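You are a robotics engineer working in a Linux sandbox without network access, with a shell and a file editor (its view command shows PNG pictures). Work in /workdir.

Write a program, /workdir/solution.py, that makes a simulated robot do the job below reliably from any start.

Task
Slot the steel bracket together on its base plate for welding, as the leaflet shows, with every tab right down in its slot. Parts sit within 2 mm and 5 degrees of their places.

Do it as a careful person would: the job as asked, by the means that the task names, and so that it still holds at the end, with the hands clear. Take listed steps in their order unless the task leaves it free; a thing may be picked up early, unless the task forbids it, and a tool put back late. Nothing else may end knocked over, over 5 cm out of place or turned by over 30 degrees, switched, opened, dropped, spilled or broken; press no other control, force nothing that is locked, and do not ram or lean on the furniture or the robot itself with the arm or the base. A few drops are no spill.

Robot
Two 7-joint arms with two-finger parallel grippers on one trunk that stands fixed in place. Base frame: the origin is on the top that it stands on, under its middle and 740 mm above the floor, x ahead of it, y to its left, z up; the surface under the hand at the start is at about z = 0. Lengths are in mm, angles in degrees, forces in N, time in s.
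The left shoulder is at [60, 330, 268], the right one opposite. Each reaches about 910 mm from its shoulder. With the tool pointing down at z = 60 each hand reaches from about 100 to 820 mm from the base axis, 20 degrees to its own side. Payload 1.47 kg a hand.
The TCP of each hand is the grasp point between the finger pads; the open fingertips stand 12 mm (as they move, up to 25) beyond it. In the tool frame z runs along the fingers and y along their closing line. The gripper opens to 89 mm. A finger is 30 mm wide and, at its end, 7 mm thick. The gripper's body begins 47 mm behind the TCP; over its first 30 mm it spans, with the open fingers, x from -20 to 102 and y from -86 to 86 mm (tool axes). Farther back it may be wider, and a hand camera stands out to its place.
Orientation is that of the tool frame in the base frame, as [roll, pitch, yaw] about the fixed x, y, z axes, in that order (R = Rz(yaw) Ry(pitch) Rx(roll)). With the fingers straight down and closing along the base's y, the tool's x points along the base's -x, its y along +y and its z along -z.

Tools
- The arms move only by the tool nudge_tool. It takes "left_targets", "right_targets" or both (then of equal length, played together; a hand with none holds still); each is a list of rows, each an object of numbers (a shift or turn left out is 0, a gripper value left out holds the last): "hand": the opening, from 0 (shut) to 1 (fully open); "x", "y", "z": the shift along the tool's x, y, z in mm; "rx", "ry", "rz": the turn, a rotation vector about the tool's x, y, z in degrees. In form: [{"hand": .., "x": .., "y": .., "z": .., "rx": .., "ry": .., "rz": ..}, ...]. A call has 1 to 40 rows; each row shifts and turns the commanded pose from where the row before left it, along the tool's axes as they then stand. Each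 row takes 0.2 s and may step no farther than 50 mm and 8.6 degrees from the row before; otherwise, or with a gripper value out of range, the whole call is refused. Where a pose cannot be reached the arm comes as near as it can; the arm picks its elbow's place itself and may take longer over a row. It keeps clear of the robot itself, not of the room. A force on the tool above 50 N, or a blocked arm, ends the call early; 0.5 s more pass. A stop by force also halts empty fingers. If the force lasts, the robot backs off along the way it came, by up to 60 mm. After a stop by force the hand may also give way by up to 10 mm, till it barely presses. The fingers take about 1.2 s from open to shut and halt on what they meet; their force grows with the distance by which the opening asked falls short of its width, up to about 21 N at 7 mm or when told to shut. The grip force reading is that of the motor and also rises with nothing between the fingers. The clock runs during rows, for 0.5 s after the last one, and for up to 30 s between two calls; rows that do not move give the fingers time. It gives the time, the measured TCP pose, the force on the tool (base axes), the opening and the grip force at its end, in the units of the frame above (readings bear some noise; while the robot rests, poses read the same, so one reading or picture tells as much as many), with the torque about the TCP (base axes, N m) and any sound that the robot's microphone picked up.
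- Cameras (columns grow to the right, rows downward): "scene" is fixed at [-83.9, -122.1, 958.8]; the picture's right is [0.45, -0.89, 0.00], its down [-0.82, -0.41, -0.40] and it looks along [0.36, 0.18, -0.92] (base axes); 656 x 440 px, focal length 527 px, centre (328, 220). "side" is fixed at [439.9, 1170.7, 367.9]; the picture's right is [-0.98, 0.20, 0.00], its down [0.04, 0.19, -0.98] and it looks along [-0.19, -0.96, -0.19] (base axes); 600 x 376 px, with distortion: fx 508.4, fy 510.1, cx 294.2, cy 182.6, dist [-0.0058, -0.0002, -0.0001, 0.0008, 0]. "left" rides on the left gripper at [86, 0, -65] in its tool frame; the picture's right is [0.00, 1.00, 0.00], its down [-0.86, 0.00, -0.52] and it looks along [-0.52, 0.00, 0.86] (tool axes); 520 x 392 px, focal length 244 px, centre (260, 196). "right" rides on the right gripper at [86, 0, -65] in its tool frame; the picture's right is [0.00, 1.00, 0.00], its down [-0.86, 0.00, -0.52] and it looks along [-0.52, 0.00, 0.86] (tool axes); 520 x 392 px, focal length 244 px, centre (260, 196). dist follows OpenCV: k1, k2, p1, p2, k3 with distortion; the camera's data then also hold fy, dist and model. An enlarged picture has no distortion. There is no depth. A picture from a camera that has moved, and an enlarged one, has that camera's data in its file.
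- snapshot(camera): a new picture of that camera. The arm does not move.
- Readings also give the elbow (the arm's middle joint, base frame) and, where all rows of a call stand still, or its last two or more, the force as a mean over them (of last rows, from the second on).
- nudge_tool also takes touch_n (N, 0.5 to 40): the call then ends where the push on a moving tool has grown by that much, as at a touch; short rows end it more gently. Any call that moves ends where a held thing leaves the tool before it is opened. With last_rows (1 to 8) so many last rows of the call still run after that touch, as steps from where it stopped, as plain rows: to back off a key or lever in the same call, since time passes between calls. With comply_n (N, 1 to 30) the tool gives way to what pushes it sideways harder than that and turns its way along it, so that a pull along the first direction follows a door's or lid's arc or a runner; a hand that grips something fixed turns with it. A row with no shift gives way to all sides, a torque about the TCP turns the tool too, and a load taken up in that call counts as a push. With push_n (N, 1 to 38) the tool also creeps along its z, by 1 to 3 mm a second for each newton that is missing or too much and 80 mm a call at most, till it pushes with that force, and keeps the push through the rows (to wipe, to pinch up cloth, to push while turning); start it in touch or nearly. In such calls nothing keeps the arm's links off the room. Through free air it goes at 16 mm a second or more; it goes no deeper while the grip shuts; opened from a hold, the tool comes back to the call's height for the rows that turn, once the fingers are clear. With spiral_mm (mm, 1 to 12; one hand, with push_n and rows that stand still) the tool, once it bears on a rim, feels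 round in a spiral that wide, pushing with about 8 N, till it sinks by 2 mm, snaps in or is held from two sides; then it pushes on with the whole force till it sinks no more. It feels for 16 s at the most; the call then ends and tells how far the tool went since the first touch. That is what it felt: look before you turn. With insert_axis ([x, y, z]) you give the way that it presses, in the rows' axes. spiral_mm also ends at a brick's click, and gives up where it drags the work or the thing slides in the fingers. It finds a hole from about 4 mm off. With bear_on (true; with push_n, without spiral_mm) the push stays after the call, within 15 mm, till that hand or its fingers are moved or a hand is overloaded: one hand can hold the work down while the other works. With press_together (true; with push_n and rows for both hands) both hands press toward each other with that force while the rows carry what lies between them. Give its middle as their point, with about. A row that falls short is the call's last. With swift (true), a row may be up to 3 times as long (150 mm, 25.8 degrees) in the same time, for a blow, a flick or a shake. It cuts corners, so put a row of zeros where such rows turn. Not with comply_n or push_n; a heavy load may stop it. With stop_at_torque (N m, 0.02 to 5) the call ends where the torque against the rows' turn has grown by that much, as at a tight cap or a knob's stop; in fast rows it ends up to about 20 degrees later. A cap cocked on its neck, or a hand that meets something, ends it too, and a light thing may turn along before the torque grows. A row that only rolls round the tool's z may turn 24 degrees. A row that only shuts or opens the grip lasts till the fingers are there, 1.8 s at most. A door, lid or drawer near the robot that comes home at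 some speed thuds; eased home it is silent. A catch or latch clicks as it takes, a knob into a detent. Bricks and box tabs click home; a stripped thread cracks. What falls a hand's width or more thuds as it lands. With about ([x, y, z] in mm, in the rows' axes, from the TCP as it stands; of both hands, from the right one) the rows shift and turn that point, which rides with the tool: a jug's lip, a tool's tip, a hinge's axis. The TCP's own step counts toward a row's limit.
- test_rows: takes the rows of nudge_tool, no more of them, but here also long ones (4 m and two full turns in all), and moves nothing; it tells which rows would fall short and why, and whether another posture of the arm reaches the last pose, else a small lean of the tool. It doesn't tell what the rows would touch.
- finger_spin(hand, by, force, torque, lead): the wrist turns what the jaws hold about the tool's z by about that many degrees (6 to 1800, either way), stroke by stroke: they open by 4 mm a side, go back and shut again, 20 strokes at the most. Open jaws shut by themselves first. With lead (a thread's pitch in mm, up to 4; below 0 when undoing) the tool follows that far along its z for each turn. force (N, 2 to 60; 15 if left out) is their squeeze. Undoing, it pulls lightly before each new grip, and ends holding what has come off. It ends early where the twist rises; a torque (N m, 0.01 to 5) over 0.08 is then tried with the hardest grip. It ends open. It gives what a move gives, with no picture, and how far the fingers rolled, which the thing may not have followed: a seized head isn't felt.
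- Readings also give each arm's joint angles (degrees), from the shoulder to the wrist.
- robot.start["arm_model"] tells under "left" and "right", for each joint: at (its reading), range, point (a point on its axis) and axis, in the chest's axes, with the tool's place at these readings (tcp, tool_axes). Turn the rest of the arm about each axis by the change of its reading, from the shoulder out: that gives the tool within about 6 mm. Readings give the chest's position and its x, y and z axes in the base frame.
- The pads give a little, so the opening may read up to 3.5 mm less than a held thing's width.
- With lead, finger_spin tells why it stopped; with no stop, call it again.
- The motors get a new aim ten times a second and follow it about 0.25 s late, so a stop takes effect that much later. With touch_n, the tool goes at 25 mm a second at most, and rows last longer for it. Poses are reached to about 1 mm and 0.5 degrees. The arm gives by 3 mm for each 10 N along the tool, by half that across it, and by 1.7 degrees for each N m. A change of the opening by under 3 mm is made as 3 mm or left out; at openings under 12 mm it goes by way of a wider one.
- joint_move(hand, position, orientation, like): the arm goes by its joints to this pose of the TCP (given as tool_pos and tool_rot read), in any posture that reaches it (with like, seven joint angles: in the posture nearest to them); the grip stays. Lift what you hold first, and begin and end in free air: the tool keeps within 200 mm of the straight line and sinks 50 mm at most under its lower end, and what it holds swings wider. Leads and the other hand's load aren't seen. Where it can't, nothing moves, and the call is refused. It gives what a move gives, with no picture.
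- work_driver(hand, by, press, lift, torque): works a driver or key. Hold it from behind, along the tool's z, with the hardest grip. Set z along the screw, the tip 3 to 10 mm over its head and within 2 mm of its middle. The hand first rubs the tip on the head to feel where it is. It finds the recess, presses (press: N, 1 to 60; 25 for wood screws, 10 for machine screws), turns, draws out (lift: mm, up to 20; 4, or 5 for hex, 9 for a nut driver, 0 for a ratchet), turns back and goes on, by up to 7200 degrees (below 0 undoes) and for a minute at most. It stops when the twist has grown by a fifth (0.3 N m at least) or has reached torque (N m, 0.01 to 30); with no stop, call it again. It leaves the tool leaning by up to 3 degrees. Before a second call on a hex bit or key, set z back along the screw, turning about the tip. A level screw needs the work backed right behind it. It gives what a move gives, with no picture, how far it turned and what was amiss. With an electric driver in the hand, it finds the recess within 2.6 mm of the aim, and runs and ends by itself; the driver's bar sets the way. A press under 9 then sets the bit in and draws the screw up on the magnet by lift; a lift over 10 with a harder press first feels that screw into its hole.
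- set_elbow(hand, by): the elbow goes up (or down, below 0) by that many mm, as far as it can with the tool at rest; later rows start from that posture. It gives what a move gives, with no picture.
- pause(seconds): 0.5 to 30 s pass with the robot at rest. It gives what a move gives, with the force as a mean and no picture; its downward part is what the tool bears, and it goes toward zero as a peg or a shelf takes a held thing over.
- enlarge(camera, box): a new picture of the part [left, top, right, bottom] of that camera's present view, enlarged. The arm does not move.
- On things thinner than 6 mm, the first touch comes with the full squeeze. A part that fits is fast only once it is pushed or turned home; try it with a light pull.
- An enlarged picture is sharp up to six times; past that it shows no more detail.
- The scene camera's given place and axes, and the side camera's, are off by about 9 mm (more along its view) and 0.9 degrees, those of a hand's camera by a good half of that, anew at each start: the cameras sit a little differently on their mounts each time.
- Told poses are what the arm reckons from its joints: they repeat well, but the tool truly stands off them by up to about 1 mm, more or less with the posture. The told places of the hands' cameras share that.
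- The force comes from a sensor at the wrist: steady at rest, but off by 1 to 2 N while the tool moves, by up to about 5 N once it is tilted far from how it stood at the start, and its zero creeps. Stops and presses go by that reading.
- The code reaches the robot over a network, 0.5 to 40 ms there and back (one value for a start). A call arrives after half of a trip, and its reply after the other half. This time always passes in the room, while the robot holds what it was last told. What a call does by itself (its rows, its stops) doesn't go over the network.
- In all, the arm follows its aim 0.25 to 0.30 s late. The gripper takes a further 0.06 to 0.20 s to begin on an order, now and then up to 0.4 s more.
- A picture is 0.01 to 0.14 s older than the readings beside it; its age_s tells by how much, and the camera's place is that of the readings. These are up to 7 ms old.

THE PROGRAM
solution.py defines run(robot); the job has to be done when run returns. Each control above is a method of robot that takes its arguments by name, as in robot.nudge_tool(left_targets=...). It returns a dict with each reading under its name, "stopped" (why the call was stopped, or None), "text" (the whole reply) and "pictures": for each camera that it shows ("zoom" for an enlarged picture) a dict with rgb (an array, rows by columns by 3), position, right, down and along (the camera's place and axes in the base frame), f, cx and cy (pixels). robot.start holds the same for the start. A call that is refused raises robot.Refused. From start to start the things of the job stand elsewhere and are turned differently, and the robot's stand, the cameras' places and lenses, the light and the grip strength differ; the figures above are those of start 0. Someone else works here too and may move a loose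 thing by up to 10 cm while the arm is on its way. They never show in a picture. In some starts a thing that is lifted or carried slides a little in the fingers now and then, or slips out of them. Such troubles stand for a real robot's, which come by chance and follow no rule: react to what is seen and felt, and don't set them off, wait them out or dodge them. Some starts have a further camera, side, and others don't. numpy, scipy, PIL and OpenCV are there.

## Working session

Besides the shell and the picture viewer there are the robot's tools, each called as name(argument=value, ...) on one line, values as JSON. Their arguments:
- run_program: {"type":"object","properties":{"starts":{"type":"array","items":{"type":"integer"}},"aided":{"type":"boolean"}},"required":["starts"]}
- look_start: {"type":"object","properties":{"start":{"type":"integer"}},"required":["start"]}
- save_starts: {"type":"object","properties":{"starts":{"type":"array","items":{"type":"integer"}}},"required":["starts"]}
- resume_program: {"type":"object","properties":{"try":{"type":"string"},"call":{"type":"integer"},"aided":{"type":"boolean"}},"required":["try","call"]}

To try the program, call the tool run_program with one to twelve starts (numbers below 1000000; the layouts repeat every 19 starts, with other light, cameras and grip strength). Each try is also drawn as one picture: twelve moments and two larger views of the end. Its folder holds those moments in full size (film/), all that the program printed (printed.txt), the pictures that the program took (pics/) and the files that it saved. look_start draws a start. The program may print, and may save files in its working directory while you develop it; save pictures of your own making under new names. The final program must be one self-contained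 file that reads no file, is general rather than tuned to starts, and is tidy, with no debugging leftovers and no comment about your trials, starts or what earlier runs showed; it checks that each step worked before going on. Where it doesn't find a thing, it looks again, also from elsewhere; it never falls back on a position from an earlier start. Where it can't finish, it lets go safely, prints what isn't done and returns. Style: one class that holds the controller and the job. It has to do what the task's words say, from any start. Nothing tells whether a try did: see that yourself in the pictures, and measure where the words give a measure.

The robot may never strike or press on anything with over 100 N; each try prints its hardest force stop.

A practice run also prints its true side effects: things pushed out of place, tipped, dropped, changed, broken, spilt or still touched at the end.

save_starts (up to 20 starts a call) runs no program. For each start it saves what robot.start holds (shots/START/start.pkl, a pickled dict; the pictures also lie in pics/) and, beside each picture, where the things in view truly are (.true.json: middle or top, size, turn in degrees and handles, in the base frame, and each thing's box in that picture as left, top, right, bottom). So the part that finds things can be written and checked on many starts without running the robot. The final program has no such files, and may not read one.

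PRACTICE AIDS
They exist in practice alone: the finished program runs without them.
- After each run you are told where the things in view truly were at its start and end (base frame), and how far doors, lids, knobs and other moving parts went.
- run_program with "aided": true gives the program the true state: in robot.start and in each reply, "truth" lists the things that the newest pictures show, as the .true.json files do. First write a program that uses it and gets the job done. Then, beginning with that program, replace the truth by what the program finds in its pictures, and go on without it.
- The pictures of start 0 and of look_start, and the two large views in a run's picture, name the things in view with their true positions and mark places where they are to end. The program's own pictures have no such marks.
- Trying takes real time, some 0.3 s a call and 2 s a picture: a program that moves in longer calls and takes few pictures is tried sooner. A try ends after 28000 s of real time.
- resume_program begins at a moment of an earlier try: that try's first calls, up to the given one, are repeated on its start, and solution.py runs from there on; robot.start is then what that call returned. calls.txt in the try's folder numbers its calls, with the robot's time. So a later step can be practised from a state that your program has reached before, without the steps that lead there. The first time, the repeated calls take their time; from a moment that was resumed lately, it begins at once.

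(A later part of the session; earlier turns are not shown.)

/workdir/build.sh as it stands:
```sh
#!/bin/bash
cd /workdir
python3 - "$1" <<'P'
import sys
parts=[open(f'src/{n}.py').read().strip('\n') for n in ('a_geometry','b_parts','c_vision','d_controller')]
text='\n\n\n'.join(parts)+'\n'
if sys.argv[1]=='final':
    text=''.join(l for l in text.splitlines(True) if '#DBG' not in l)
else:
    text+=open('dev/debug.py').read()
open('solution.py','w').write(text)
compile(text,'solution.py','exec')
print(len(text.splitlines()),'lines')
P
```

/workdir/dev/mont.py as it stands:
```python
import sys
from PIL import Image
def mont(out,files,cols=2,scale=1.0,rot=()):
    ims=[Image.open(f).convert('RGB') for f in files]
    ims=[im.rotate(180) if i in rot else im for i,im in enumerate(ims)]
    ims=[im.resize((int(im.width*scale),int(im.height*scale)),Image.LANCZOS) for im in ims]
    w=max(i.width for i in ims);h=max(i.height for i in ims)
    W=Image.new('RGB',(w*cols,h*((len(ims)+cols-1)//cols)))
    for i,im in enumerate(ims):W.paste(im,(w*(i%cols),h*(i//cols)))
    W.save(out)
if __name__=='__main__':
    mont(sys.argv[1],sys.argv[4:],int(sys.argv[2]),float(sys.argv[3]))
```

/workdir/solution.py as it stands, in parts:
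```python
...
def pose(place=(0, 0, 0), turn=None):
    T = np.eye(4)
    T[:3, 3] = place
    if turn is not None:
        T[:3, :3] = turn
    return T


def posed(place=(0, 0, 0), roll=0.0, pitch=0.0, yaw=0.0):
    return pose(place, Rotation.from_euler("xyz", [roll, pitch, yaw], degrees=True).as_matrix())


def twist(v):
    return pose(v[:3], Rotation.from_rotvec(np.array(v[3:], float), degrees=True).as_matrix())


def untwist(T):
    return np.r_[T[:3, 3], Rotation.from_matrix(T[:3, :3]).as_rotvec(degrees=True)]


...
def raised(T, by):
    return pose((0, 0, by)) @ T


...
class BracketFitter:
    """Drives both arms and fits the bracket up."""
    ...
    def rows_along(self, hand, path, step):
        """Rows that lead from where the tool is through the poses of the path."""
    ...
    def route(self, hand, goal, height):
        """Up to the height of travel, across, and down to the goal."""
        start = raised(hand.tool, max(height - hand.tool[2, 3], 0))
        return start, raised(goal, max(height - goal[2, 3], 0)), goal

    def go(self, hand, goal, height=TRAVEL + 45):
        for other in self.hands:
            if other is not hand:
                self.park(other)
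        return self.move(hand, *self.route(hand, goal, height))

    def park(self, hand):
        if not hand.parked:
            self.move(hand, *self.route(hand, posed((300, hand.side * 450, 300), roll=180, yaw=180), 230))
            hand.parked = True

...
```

View /workdir/runs/008_start0/film.png

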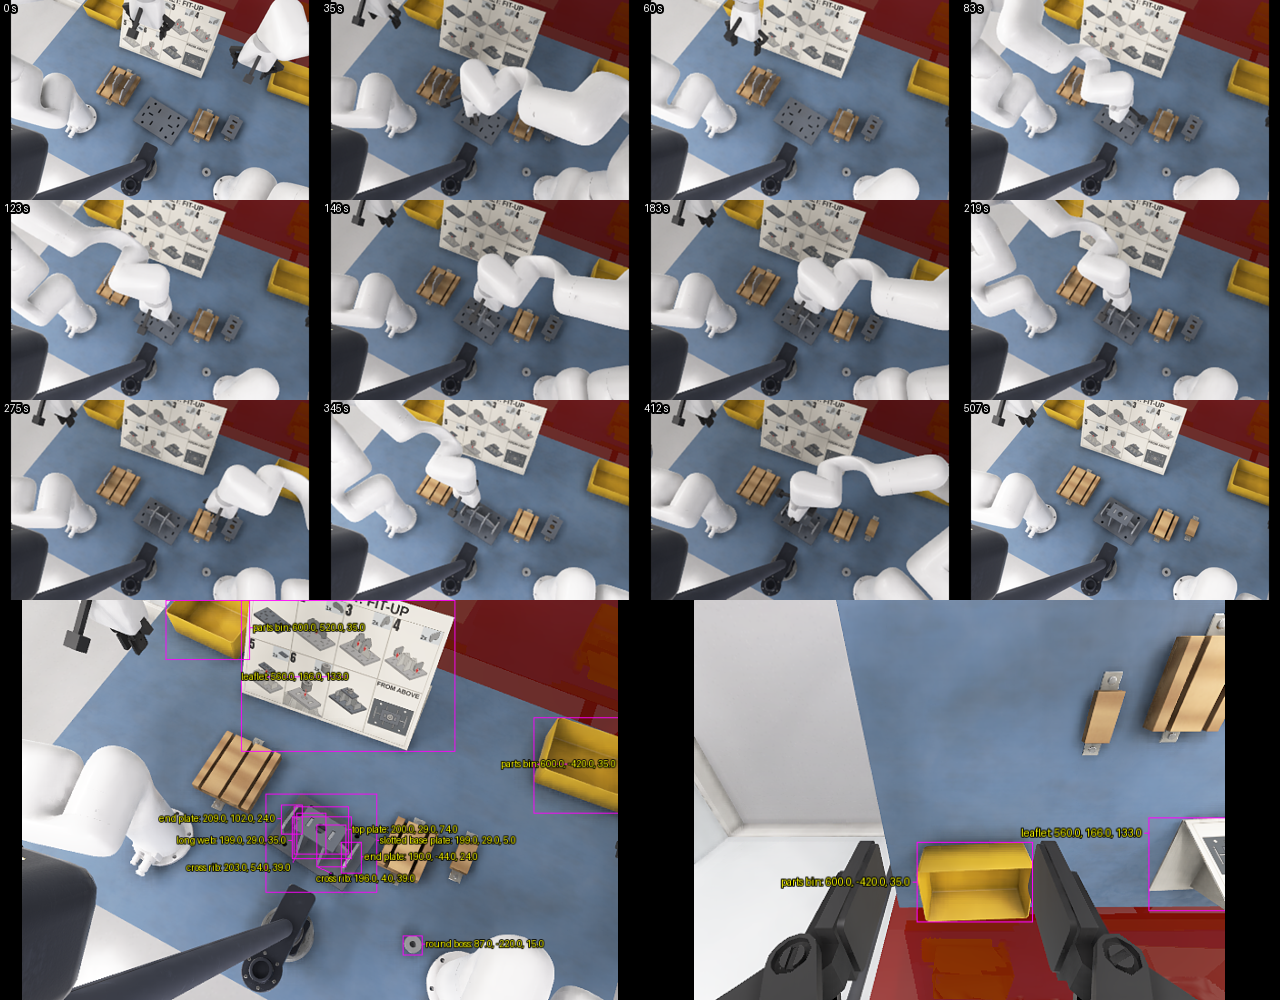

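```bash
cd /workdir; awk '$1>=78 && $1<=112' runs/008_start0/log.txt | grep "play\|spiral" | cut -c1-260; grep spiral runs/008_start0/log.txt | cut -c300-; awk '$1>=146 && $1<=176' runs/008_start0/log.txt | grep "play" | cut -c1-220; cd runs/008_start0/v; python3 ../../../dev/mont.py ../../../pics/a.png 3 0.62 015.jpg 023.jpg 032.jpg 042.jpg 054.jpg 056.jpg
```

```text
78    play left 15 {} [199.1  29.3 163.1 179.8  -0.3 -97.3] [ 0.23  0.08 -3.66] 5.90 None
83    play left 23 {'touch_n': 5} [199.1  27.6  81.3 179.9   0.6 -96.4] [-0.08  0.05 -3.53] 5.90 None
85    play left 3 {'touch_n': 5} [ 198.3   27.5   80.  -179.8    0.1  -96.9] [ 0.05 -0.04 -3.25] 5.90 None
86    play left 3 {'touch_n': 5} [ 198.3   27.6   79.9 -179.8    0.1  -96.4] [ 0.09  0.08 -3.28] 5.90 None
87    play left 3 {'touch_n': 5} [ 197.2   27.    80.  -179.8    0.1  -96.9] [ 0.01  0.23 -3.35] 5.90 None
88    play left 3 {'touch_n': 5} [ 198.3   27.6   81.1 -180.     0.   -96.6] [ 0.06 -0.02 -3.71] 5.90 None
89    play left 3 {'touch_n': 5} [ 198.3   27.2   79.7 -180.     0.   -96.6] [ 0.08 -0.35 -3.23] 5.90 None
91    play left 10 {'touch_n': 5} [198.4  26.9  76.1 179.9   0.4 -96.6] [-0.4  0.1 -3.7] 5.90 stopped in row 5 (left hand): the force on the tool changed by as much as was asked; the commanded pose now lies on the row's line, as far along as the tool got
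108    spiral [ 198.7   27.9   67.4 -179.9   -0.3  -97.8] [-0.2   1.73  4.14] 28.7] left_elbow: [77.1, 327.0, 564.9] right_tool_pos: [300.2, -450.2, 299.2] right_tool_rot: [-179.8, 0.0, -179.9] right_contact_force: [0.1, 0.3, 0.3] right_mean force: [-0.01, 0.3
110    play left 5 {'push_n': 10} [198.9  27.8  67.4 180.   -0.3 -97.7] [-0.33 -2.99  6.23] 5.90 None
112    play left 4 {} [ 198.8   27.8   67.3 -180.    -0.3  -97.6] [-0.15 -0.22 -0.36] 16.00 None
.0] right_grip_width: 88.7 right_finger_force: 0.0 right_joint angles: [62.5, -80.2, -41.0, 134.9, -45.2, 114.2, -148.3] right_elbow: [-39.9, -596.1, 356.9] left joints allow a turn about the tool's z of: [150.0, -210.0] the left tool went since the first touch: [-0.2, 0.8, -0.7] chest position: [-0.0, 0.0, 267.9] chest axes: [[1.0, 0.0, 0.0], [0.0, 1.0, 0.0], [0.0, 0.0, 1.0]] -1.73
7] right_grip_width: 56.0 right_finger_force: 20.0 right_joint angles: [155.5, -49.8, -85.7, 142.3, -61.1, 59.4, 28.0] right_elbow: [282.9, -374.0, 460.2] right joints allow a turn about the tool's z of: [180.0, -210.0] the right tool went since the first touch: [1.1, -0.7, -1.1] chest position: [-0.0, 0.0, 267.9] chest axes: [[1.0, 0.0, 0.0], [0.0, 1.0, 0.0], [0.0, 0.0, 1.0]] -0.75
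146    play right 8 {} [219.1   2.6 158.8 179.9   0.1 172.8] [-0.27  0.96 -2.21] 5.90 None
148    play right 10 {'touch_n': 5} [218.9   1.  129.3 179.8   0.6 172.9] [-0.17  0.5  -2.35] 5.90 None
149    play right 3 {'touch_n': 5} [217.9   0.4 127.7 179.8   0.7 172.3] [-0.19  0.51 -2.24] 5.90 None
150    play right 3 {'touch_n': 5} [ 218.     1.5  127.6 -179.9    0.4  172.8] [-0.37  0.4  -2.17] 5.90 None
152    play right 3 {'touch_n': 5} [217.9   1.4 127.7 179.8   0.9 172.8] [-0.29  0.43 -2.16] 5.90 None
153    play right 3 {'touch_n': 5} [ 218.4    0.5  127.8 -179.9    0.6  172.3] [-0.31  0.52 -2.11] 5.90 None
154    play right 3 {'touch_n': 5} [217.2   0.8 126.9 179.7   0.4 172.8] [-0.21  0.5  -2.12] 5.90 None
159    play right 22 {'touch_n': 5} [217.7   0.8  96.9 179.7   0.4 172.8] [-0.34  0.26 -2.17] 5.90 None
160    play right 3 {'touch_n': 5} [ 217.1    0.8   99.1 -179.9    0.8  172.8] [-0.24  0.47 -2.14] 5.90 None
161    play right 3 {'touch_n': 5} [218.7   0.8  97.1 179.6   0.5 172.3] [-0.47  0.59 -2.2 ] 5.90 None
162    play right 3 {'touch_n': 5} [ 217.8    0.4   96.8 -179.7    0.7  172.9] [-0.1   0.37 -2.19] 5.90 None
164    play right 3 {'touch_n': 5} [217.4   0.7  97.  179.9   0.5 172.4] [-0.22  0.26 -2.1 ] 5.90 None
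165    play right 3 {'touch_n': 5} [218.1   0.8  97.6 179.9   0.6 172.9] [-0.23  0.42 -2.18] 5.90 None
166    play right 3 {'touch_n': 5} [217.7   0.8  96.7 179.9   0.6 172.4] [-0.25  0.34 -2.15] 5.90 None
170    play right 16 {'touch_n': 5} [218.3   0.5  77.3 179.9   0.6 172.4] [-0.23  0.45 -2.22] 5.90 None
171    play right 3 {'touch_n': 5} [217.8   1.2  77.7 179.9   0.7 172.4] [ 0.21 -0.25 -1.97] 5.90 None
172    play right 3 {'touch_n': 5} [ 218.4    0.6   76.1 -179.9    0.4  172.8] [-0.04  1.44 -2.13] 5.90 None
175    play right 11 {'touch_n': 5} [ 218.3    0.6   64.1 -179.8    0.2  172.9] [-0.02  0.62 -0.44] 5.90 None
176    play right 5 {'push_n': 10} [ 218.5    0.9   63.9 -179.7    0.   172.9] [-1.41 -2.49  7.61] 5.90 None
```

View /workdir/pics/a.png

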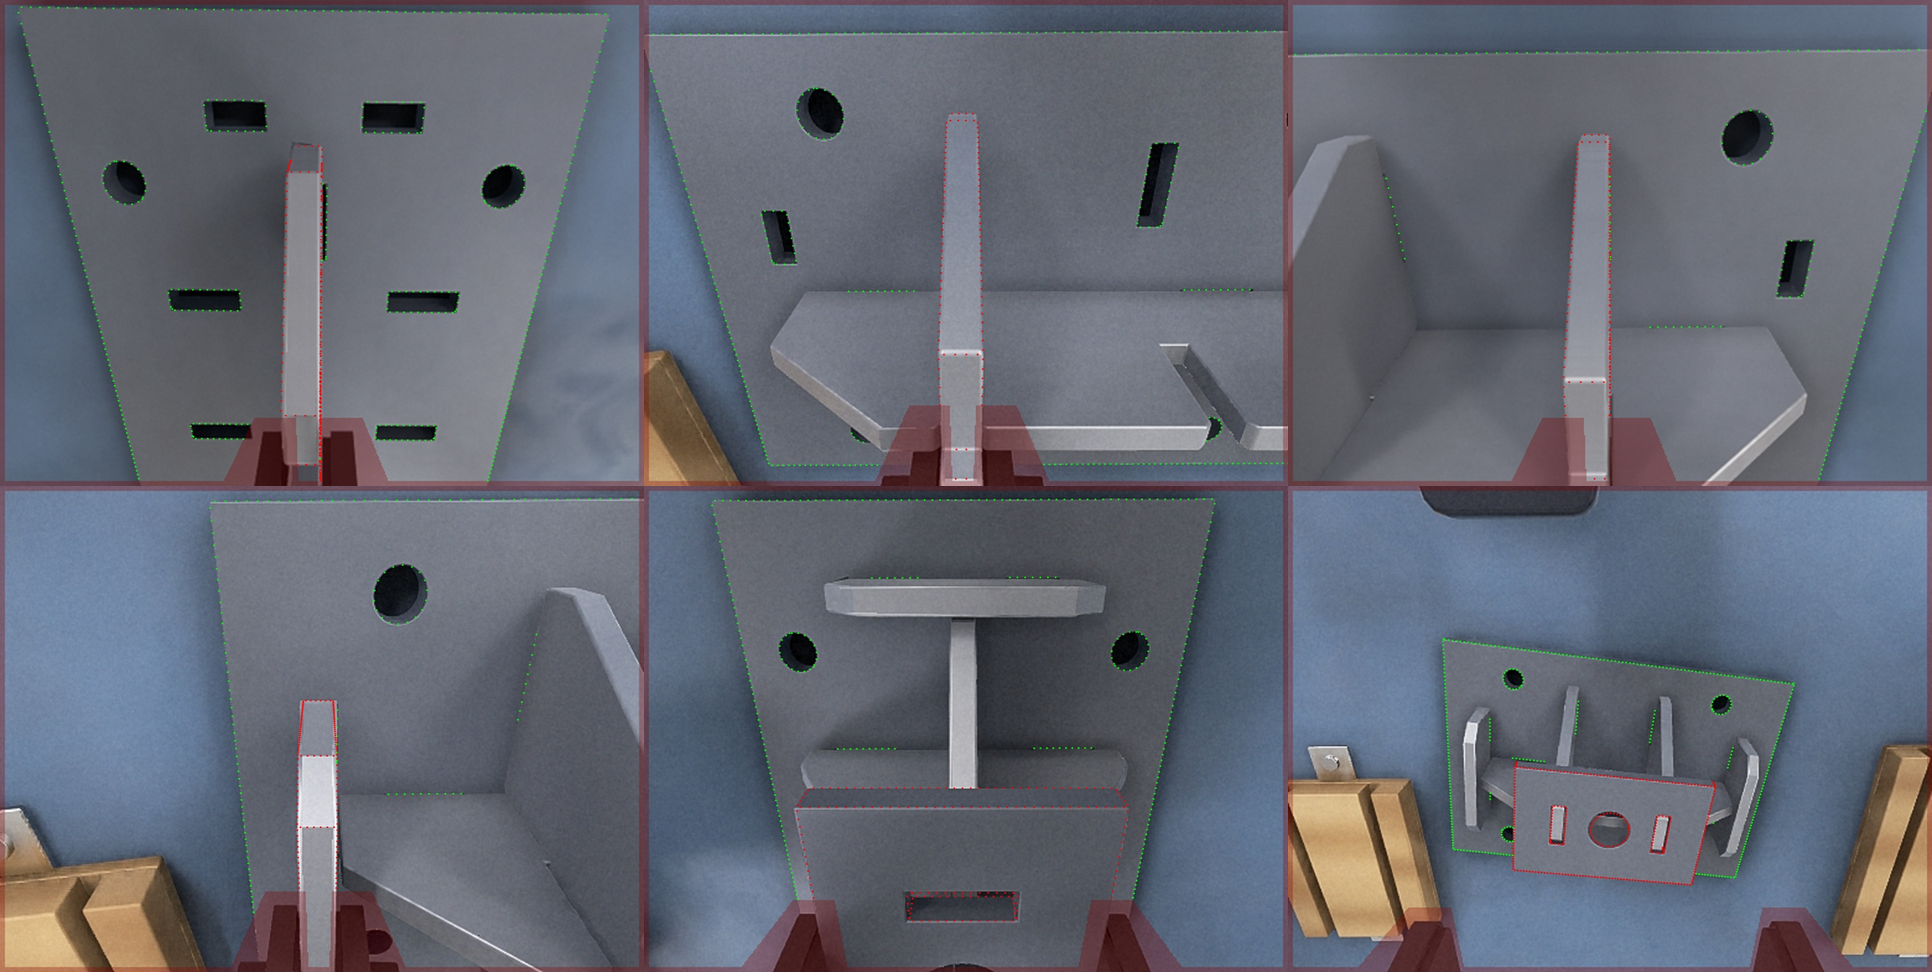

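```bash
cd /workdir; python3 - <<'E'
import json,glob
for s in range(19):
    t={}
    for f in glob.glob(f'shots/{s}/pics/*.true.json'):
        d=json.load(open(f))
        d=d if isinstance(d,list) else d.get('things',d)
        for x in d: t.setdefault(x['name'],set()).add(tuple(int(v) for v in x['centre'][:2])+(int(x['yaw']),))
    print(s,*[(k[:5],sorted(t.get(k,[]))) for k in('round boss','slotted base plate','long web','top plate','leaflet')])
E
cat > dev/e6.py <<'E'


def run(robot):
    f=BracketFitter(robot)
    for h in f.hands: f.park(h)
    for h in f.hands:
        f.go(h,posed((260,h.side*100,200),roll=180,yaw=180))
        for p in ((87,-220),(87,-120),(130,-250),(150,-330),(120,200)):
            line=''
            for yaw in range(0,360,30):
                T=posed((*p,36),roll=180,yaw=yaw)
                rows=f.rows_along(h,f.route(h,T,150),200)
                t=robot.test_rows(**{h.name+'_targets':rows[:40]})['text']
                line+=' %d:%s'%(yaw,'OK' if 'fall short' not in t else ('alt' if 'another posture' in t else 'lean' if 'lean' in t else 'no'))
                f.log(h.name,p,yaw,t)
            print(h.name,p,line)
E
./build.sh dev; cat dev/e6.py >> solution.py
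```

```text
0 ('round', [(87, -220, 50)]) ('slott', [(199, 29, 83)]) ('long ', [(260, 215, 0)]) ('top p', [(300, -247, -6)]) ('leafl', [(548, 167, -88)])
1 ('round', [(431, 118, 106)]) ('slott', [(240, 79, 162)]) ('long ', [(310, 265, 0)]) ('top p', [(350, -200, 0)]) ('leafl', [(584, 86, -91)])
2 ('round', [(121, 74, 91)]) ('slott', [(284, 95, -91)]) ('long ', [(310, 265, 0)]) ('top p', [(357, -196, -1)]) ('leafl', [(589, 35, -87)])
3 ('round', [(159, -216, -166)]) ('slott', [(310, 112, 124)]) ('long ', [(310, 265, 0)]) ('top p', [(359, -201, -1)]) ('leafl', [(577, 41, -83)])
4 ('round', [(111, -124, 147)]) ('slott', [(280, -40, -166)]) ('long ', [(210, 165, 0)]) ('top p', [(250, -300, 0)]) ('leafl', [(512, 17, -88)])
5 ('round', [(99, -185, 159)]) ('slott', [(353, 116, -101)]) ('long ', [(310, 265, 0)]) ('top p', [(350, -204, 0)]) ('leafl', [(581, 95, -93)])
6 ('round', [(366, -322, -57)]) ('slott', [(238, 86, -25)]) ('long ', [(310, 265, 0)]) ('top p', [(350, -200, 0)]) ('leafl', [(556, 71, -81)])
7 ('round', [(248, -322, 13)]) ('slott', [(250, 108, 123)]) ('long ', [(260, 265, 0)]) ('top p', [(304, -204, 1)]) ('leafl', [(502, 153, -86)])
8 ('round', [(151, -227, 101)]) ('slott', [(213, 45, -16)]) ('long ', [(260, 215, 0)]) ('top p', [(298, -245, 0)]) ('leafl', [(555, -40, -89)])
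9 ('round', [(427, 64, 30)]) ('slott', [(245, 128, -173)]) ('long ', [(310, 265, 0)]) ('top p', [(355, -202, -4)]) ('leafl', [(601, 102, -94)])
10 ('round', [(167, -204, -112)]) ('slott', [(238, 83, -83)]) ('long ', [(310, 265, 0)]) ('top p', [(350, -200, 0)]) ('leafl', [(567, 132, -98)])
11 ('round', [(238, -144, 150)]) ('slott', [(291, 98, -59)]) ('long ', [(310, 265, 0)]) ('top p', [(345, -205, 7)]) ('leafl', [(613, 80, -88)])
12 ('round', [(379, -88, -86)]) ('slott', [(202, 57, -134)]) ('long ', [(260, 215, 0)]) ('top p', [(300, -250, 0)]) ('leafl', [(562, 46, -92)])
13 ('round', [(136, -180, -166)]) ('slott', [(260, 79, -56)]) ('long ', [(260, 215, 0)]) ('top p', [(300, -250, 0)]) ('leafl', [(533, 9, -89)])
14 ('round', [(420, -303, 11)]) ('slott', [(224, 46, 66)]) ('long ', [(260, 215, 0)]) ('top p', [(300, -250, 0)]) ('leafl', [(520, 34, -100)])
15 ('round', [(218, -203, 96)]) ('slott', [(250, 88, -33)]) ('long ', [(260, 215, 0)]) ('top p', [(300, -250, 0)]) ('leafl', [(521, 95, -97)])
16 ('round', [(266, -317, -165)]) ('slott', [(276, 18, -12)]) ('long ', [(260, 215, 0)]) ('top p', [(300, -250, 0)]) ('leafl', [(544, 115, -85)])
17 ('round', [(160, -202, -31)]) ('slott', [(318, 97, 127)]) ('long ', [(310, 265, 0)]) ('top p', [(350, -200, 0)]) ('leafl', [(586, 225, -102)])
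18 ('round', [(434, -122, 9)]) ('slott', [(224, 32, 148)]) ('long ', [(260, 215, 0)]) ('top p', [(300, -250, 0)]) ('leafl', [(514, 134, -93)])
789 lines
```

run_program(starts=[0], aided=true)

```text
start 0: the program ran to its end; ended at 20 s after 125 calls; force stops 0; side effects: none; picture: runs/009_start0/film.png
truly, at the start (base frame, mm): slotted base plate middle [199.0, 29.0, 5.0], turned 83.0 degrees; long web middle [260.0, 215.0, 40.0], turned 0.0 degrees; cross rib middle [260.0, 265.0, 44.0], turned 0.0 degrees; end plate middle [260.0, 315.0, 29.0], turned 0.0 degrees; cross rib middle [260.0, -115.0, 44.0], turned 0.0 degrees; end plate middle [260.0, -165.0, 29.0], turned 0.0 degrees; top plate middle [300.0, -247.0, 16.0], turned -6.0 degrees; round boss middle [87.0, -220.0, 15.0], turned 50.0 degrees; leaflet middle [548.0, 167.0, 133.0], turned -88.0 degrees; parts bin middle [600.0, -420.0, 35.0], turned -87.0 degrees; arc screen middle [780.0, 50.0, 194.0], turned 0.0 degrees
truly, at the end (base frame, mm): slotted base plate middle [199.0, 29.0, 5.0], turned 83.0 degrees; long web middle [260.0, 215.0, 40.0], turned 0.0 degrees; cross rib middle [260.0, 265.0, 44.0], turned 0.0 degrees; end plate middle [260.0, 315.0, 29.0], turned 0.0 degrees; cross rib middle [260.0, -115.0, 44.0], turned 0.0 degrees; end plate middle [260.0, -165.0, 29.0], turned 0.0 degrees; top plate middle [300.0, -247.0, 16.0], turned -6.0 degrees; round boss middle [87.0, -220.0, 15.0], turned 50.0 degrees; leaflet middle [548.0, 167.0, 133.0], turned -88.0 degrees; parts bin middle [600.0, 520.0, 35.0], turned -93.0 degrees
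left (87, -220)  0:no 30:no 60:no 90:no 120:no 150:no 180:no 210:no 240:no 270:no 300:no 330:no
left (87, -120)  0:OK 30:OK 60:OK 90:OK 120:OK 150:OK 180:OK 210:OK 240:OK 270:OK 300:OK 330:OK
left (130, -250)  0:no 30:no 60:no 90:no 120:no 150:no 180:no 210:no 240:no 270:no 300:no 330:no
left (150, -330)  0:no 30:no 60:no 90:no 120:no 150:no 180:no 210:no 240:no 270:no 300:no 330:no
left (120, 200)  0:no 30:no 60:alt 90:no 120:no 150:alt 180:no 210:no 240:alt 270:alt 300:alt 330:alt
right (87, -220)  0:no 30:no 60:no 90:no 120:no 150:no 180:no 210:no 240:no 270:no 300:no 330:no
right (87, -120)  0:OK 30:OK 60:OK 90:OK 120:OK 150:OK 180:OK 210:OK 240:alt 270:OK 300:OK 330:OK
right (130, -250)  0:no 30:no 60:no 90:no 120:no 150:no 180:no 210:no 240:no 270:no 300:no 330:no
right (150, -330)  0:no 30:no 60:no 90:no 120:no 150:no 180:no 210:no 240:no 270:no 300:no 330:no
right (120, 200)  0:no 30:no 60:OK 90:no 120:no 150:alt 180:no 210:no 240:alt 270:OK 300:OK 330:OK
```

```bash
cd /workdir; grep -E "^[0-9]+ (left|right) \((87, -220|130, -250)" runs/009_start0/log.txt | awk 'NR%3==1' | sed -E 's/row [0-9, ]{12,}/row .. /' | cut -c1-330; python3 -c "
import pickle,numpy as np
st=pickle.load(open('shots/0/start.pkl','rb')); m=st['arm_model']['right']
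for k,v in m.items(): print(k,v)"
```

```text
10 left (87, -220) 0 left hand would fall short: row .. (row 22: the arm would meet the other arm; short by 5.0 mm and 2.0 degrees; no clear posture reaches the last pose from here)
10 left (87, -220) 90 left hand would fall short: row 34, 35, 36 (row 34: the arm would meet the other arm; short by 11.0 mm and 8.0 degrees; no clear posture reaches the last pose from here; it does with the tool turned by [0.0, 15.0, 0.0] degrees about the base axes)
10 left (87, -220) 180 left hand would fall short: row 3, 4 (row 3: the arm would meet the other arm; short by 33.0 mm and 0.0 degrees; no clear posture reaches the last pose from here)
10 left (87, -220) 270 left hand would fall short: row 12, 13, 14 (row 12: the arm would meet the other arm; short by 33.0 mm and 8.0 degrees; no clear posture reaches the last pose from here)
10 left (130, -250) 0 left hand would fall short: row .. (row 22: the arm would meet the other arm; short by 8.0 mm and 4.0 degrees; no clear posture reaches the last pose from here)
10 left (130, -250) 90 left hand would fall short: row 34, 35, 36 (row 34: the arm would meet the other arm; short by 10.0 mm and 7.0 degrees; no clear posture reaches the last pose from here)
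10 left (130, -250) 180 left hand would fall short: row 3, 4 (row 3: the arm would meet the other arm; short by 25.0 mm and 0.0 degrees; no clear posture reaches the last pose from here)
10 left (130, -250) 270 left hand would fall short: row .. (row 11: the arm would meet the other arm; short by 5.0 mm and 1.0 degrees; no clear posture reaches the last pose from here)
18 right (87, -220) 0 right hand would fall short: row .. (row 22: the arm would meet the robot's body; short by 4.0 mm and 3.0 degrees; no clear posture reaches the last pose from here)
18 right (87, -220) 90 right hand would fall short: row 13, 14 (row 13: the arm would meet the robot's body; short by 14.0 mm and 6.0 degrees; no clear posture reaches the last pose from here; it does with the tool turned by [0.0, 15.0, 0.0] degrees about the base axes)
18 right (87, -220) 180 right hand would fall short: row 3, 4 (row 3: the arm would meet the robot's body; short by 33.0 mm and 0.0 degrees; no clear posture reaches the last pose from here)
18 right (87, -220) 270 right hand would fall short: row .. (row 33: the arm would meet the robot's body; short by 6.0 mm and 7.0 degrees; no clear posture reaches the last pose from here)
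18 right (130, -250) 0 right hand would fall short: row 24, 25 (row 24: the arm would meet the robot's body; short by 9.0 mm and 8.0 degrees; no clear posture reaches the last pose from here)
18 right (130, -250) 90 right hand would fall short: row 13, 14 (row 13: the arm would meet the robot's body; short by 14.0 mm and 6.0 degrees; no clear posture reaches the last pose from here)
18 right (130, -250) 180 right hand would fall short: row 3, 4 (row 3: the arm would meet the robot's body; short by 20.0 mm and 0.0 degrees; no clear posture reaches the last pose from here)
18 right (130, -250) 270 right hand would fall short: row .. (row 29: the arm would meet the robot's body; short by 5.0 mm and 6.0 degrees; no clear posture reaches the last pose from here)
at [80.53, -30.24, -50.68, 129.0, -24.06, 72.82, -138.47]
range [[-175.0, 175.0], [-116.0, 118.0], [-175.0, 175.0], [-3.0, 181.0], [-175.0, 175.0], [-95.0, 178.0], [-175.0, 175.0]]
point [[60.0, -330.0, 0.0], [60.0, -330.0, 0.0], [35.7, -475.5, 253.2], [80.5, -453.9, 269.9], [362.1, -246.8, 236.3], [362.1, -246.8, 236.3], [419.0, -196.4, 139.2]]
axis [[0.0, 0.0, 1.0], [-0.9864, 0.1646, 0.0], [-0.0829, -0.4967, 0.864], [-0.515, 0.7635, 0.3896], [0.7152, 0.6333, -0.2957], [-0.6629, 0.7487, 0.0], [-0.0002, -0.0001, -1.0]]
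slides [False, False, False, False, False, False, False]
tcp [418.9, -196.4, -10.6]
tool_axes [[-1.0, 0.0002, 0.0002], [0.0002, 1.0, -0.0001], [-0.0002, -0.0001, -1.0]]
```

```bash
cd /workdir; cat > dev/e6.py <<'E'


def run(robot):
    f=BracketFitter(robot)
    for h in f.hands: f.park(h)
    for h in f.hands[::-1]:
        f.go(h,posed((280,h.side*100,220),roll=180,yaw=180))
        for p in ((87,-220),(151,-227)):
          for pitch in (0,15,30,-15):
            line=''
            for yaw in range(0,360,30):
                T=posed((*p,40),roll=180,yaw=yaw)@posed(pitch=pitch)
                H=raised(T,30)@pose((0,0,-60))
                rows=f.rows_along(h,[pose((280,-100,220),T[:3,:3]),H,raised(T,30),T],200)
                if len(rows)>40:
                    steps = [twist(list(row.values())) for row in rows] + [pose()]
                    rows = [dict(zip(rows[0], untwist(a @ b).tolist())) for a, b in zip(steps[::2], steps[1::2])]
                t=robot.test_rows(**{h.name+'_targets':rows[:40]})['text']
                if 'fall short' not in t: line+=' %d'%yaw
                elif 'another posture' in t: line+=' (%d)'%yaw
                f.log(h.name,p,yaw,t)
            print(h.name,p,pitch,line)
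E
./build.sh dev; cat dev/e6.py >> solution.py
```

```text
789 lines
```

run_program(starts=[0], aided=true)

```text
start 0: the program ran to its end; ended at 21 s after 197 calls; force stops 0; side effects: none; picture: runs/010_start0/film.png
truly, at the start (base frame, mm): slotted base plate middle [199.0, 29.0, 5.0], turned 83.0 degrees; long web middle [260.0, 215.0, 40.0], turned 0.0 degrees; cross rib middle [260.0, 265.0, 44.0], turned 0.0 degrees; end plate middle [260.0, 315.0, 29.0], turned 0.0 degrees; cross rib middle [260.0, -115.0, 44.0], turned 0.0 degrees; end plate middle [260.0, -165.0, 29.0], turned 0.0 degrees; top plate middle [300.0, -247.0, 16.0], turned -6.0 degrees; round boss middle [87.0, -220.0, 15.0], turned 50.0 degrees; leaflet middle [548.0, 167.0, 133.0], turned -88.0 degrees; parts bin middle [600.0, -420.0, 35.0], turned -87.0 degrees; arc screen middle [780.0, 50.0, 194.0], turned 0.0 degrees
truly, at the end (base frame, mm): slotted base plate middle [199.0, 29.0, 5.0], turned 83.0 degrees; long web middle [260.0, 215.0, 40.0], turned 0.0 degrees; cross rib middle [260.0, 265.0, 44.0], turned 0.0 degrees; end plate middle [260.0, 315.0, 29.0], turned 0.0 degrees; cross rib middle [260.0, -115.0, 44.0], turned 0.0 degrees; end plate middle [260.0, -165.0, 29.0], turned 0.0 degrees; top plate middle [300.0, -247.0, 16.0], turned -6.0 degrees; round boss middle [87.0, -220.0, 15.0], turned 50.0 degrees; leaflet middle [548.0, 167.0, 133.0], turned -88.0 degrees; parts bin middle [600.0, -420.0, 35.0], turned -87.0 degrees
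right (87, -220) 0 
right (87, -220) 15 
right (87, -220) 30  300
right (87, -220) -15  60 90 120
right (151, -227) 0  (0) (30) (60) (90) (180) (270)
right (151, -227) 15  180 270 (300)
right (151, -227) 30  180 210 240 270 300
right (151, -227) -15  0 30 60 90 120
left (87, -220) 0 
left (87, -220) 15 
left (87, -220) 30  300
left (87, -220) -15  60 90 (120)
left (151, -227) 0  0 30 60 90 180 270
left (151, -227) 15  180 270 300
left (151, -227) 30  180 210 240 270 300
left (151, -227) -15  0 30 60 90 (120)
```

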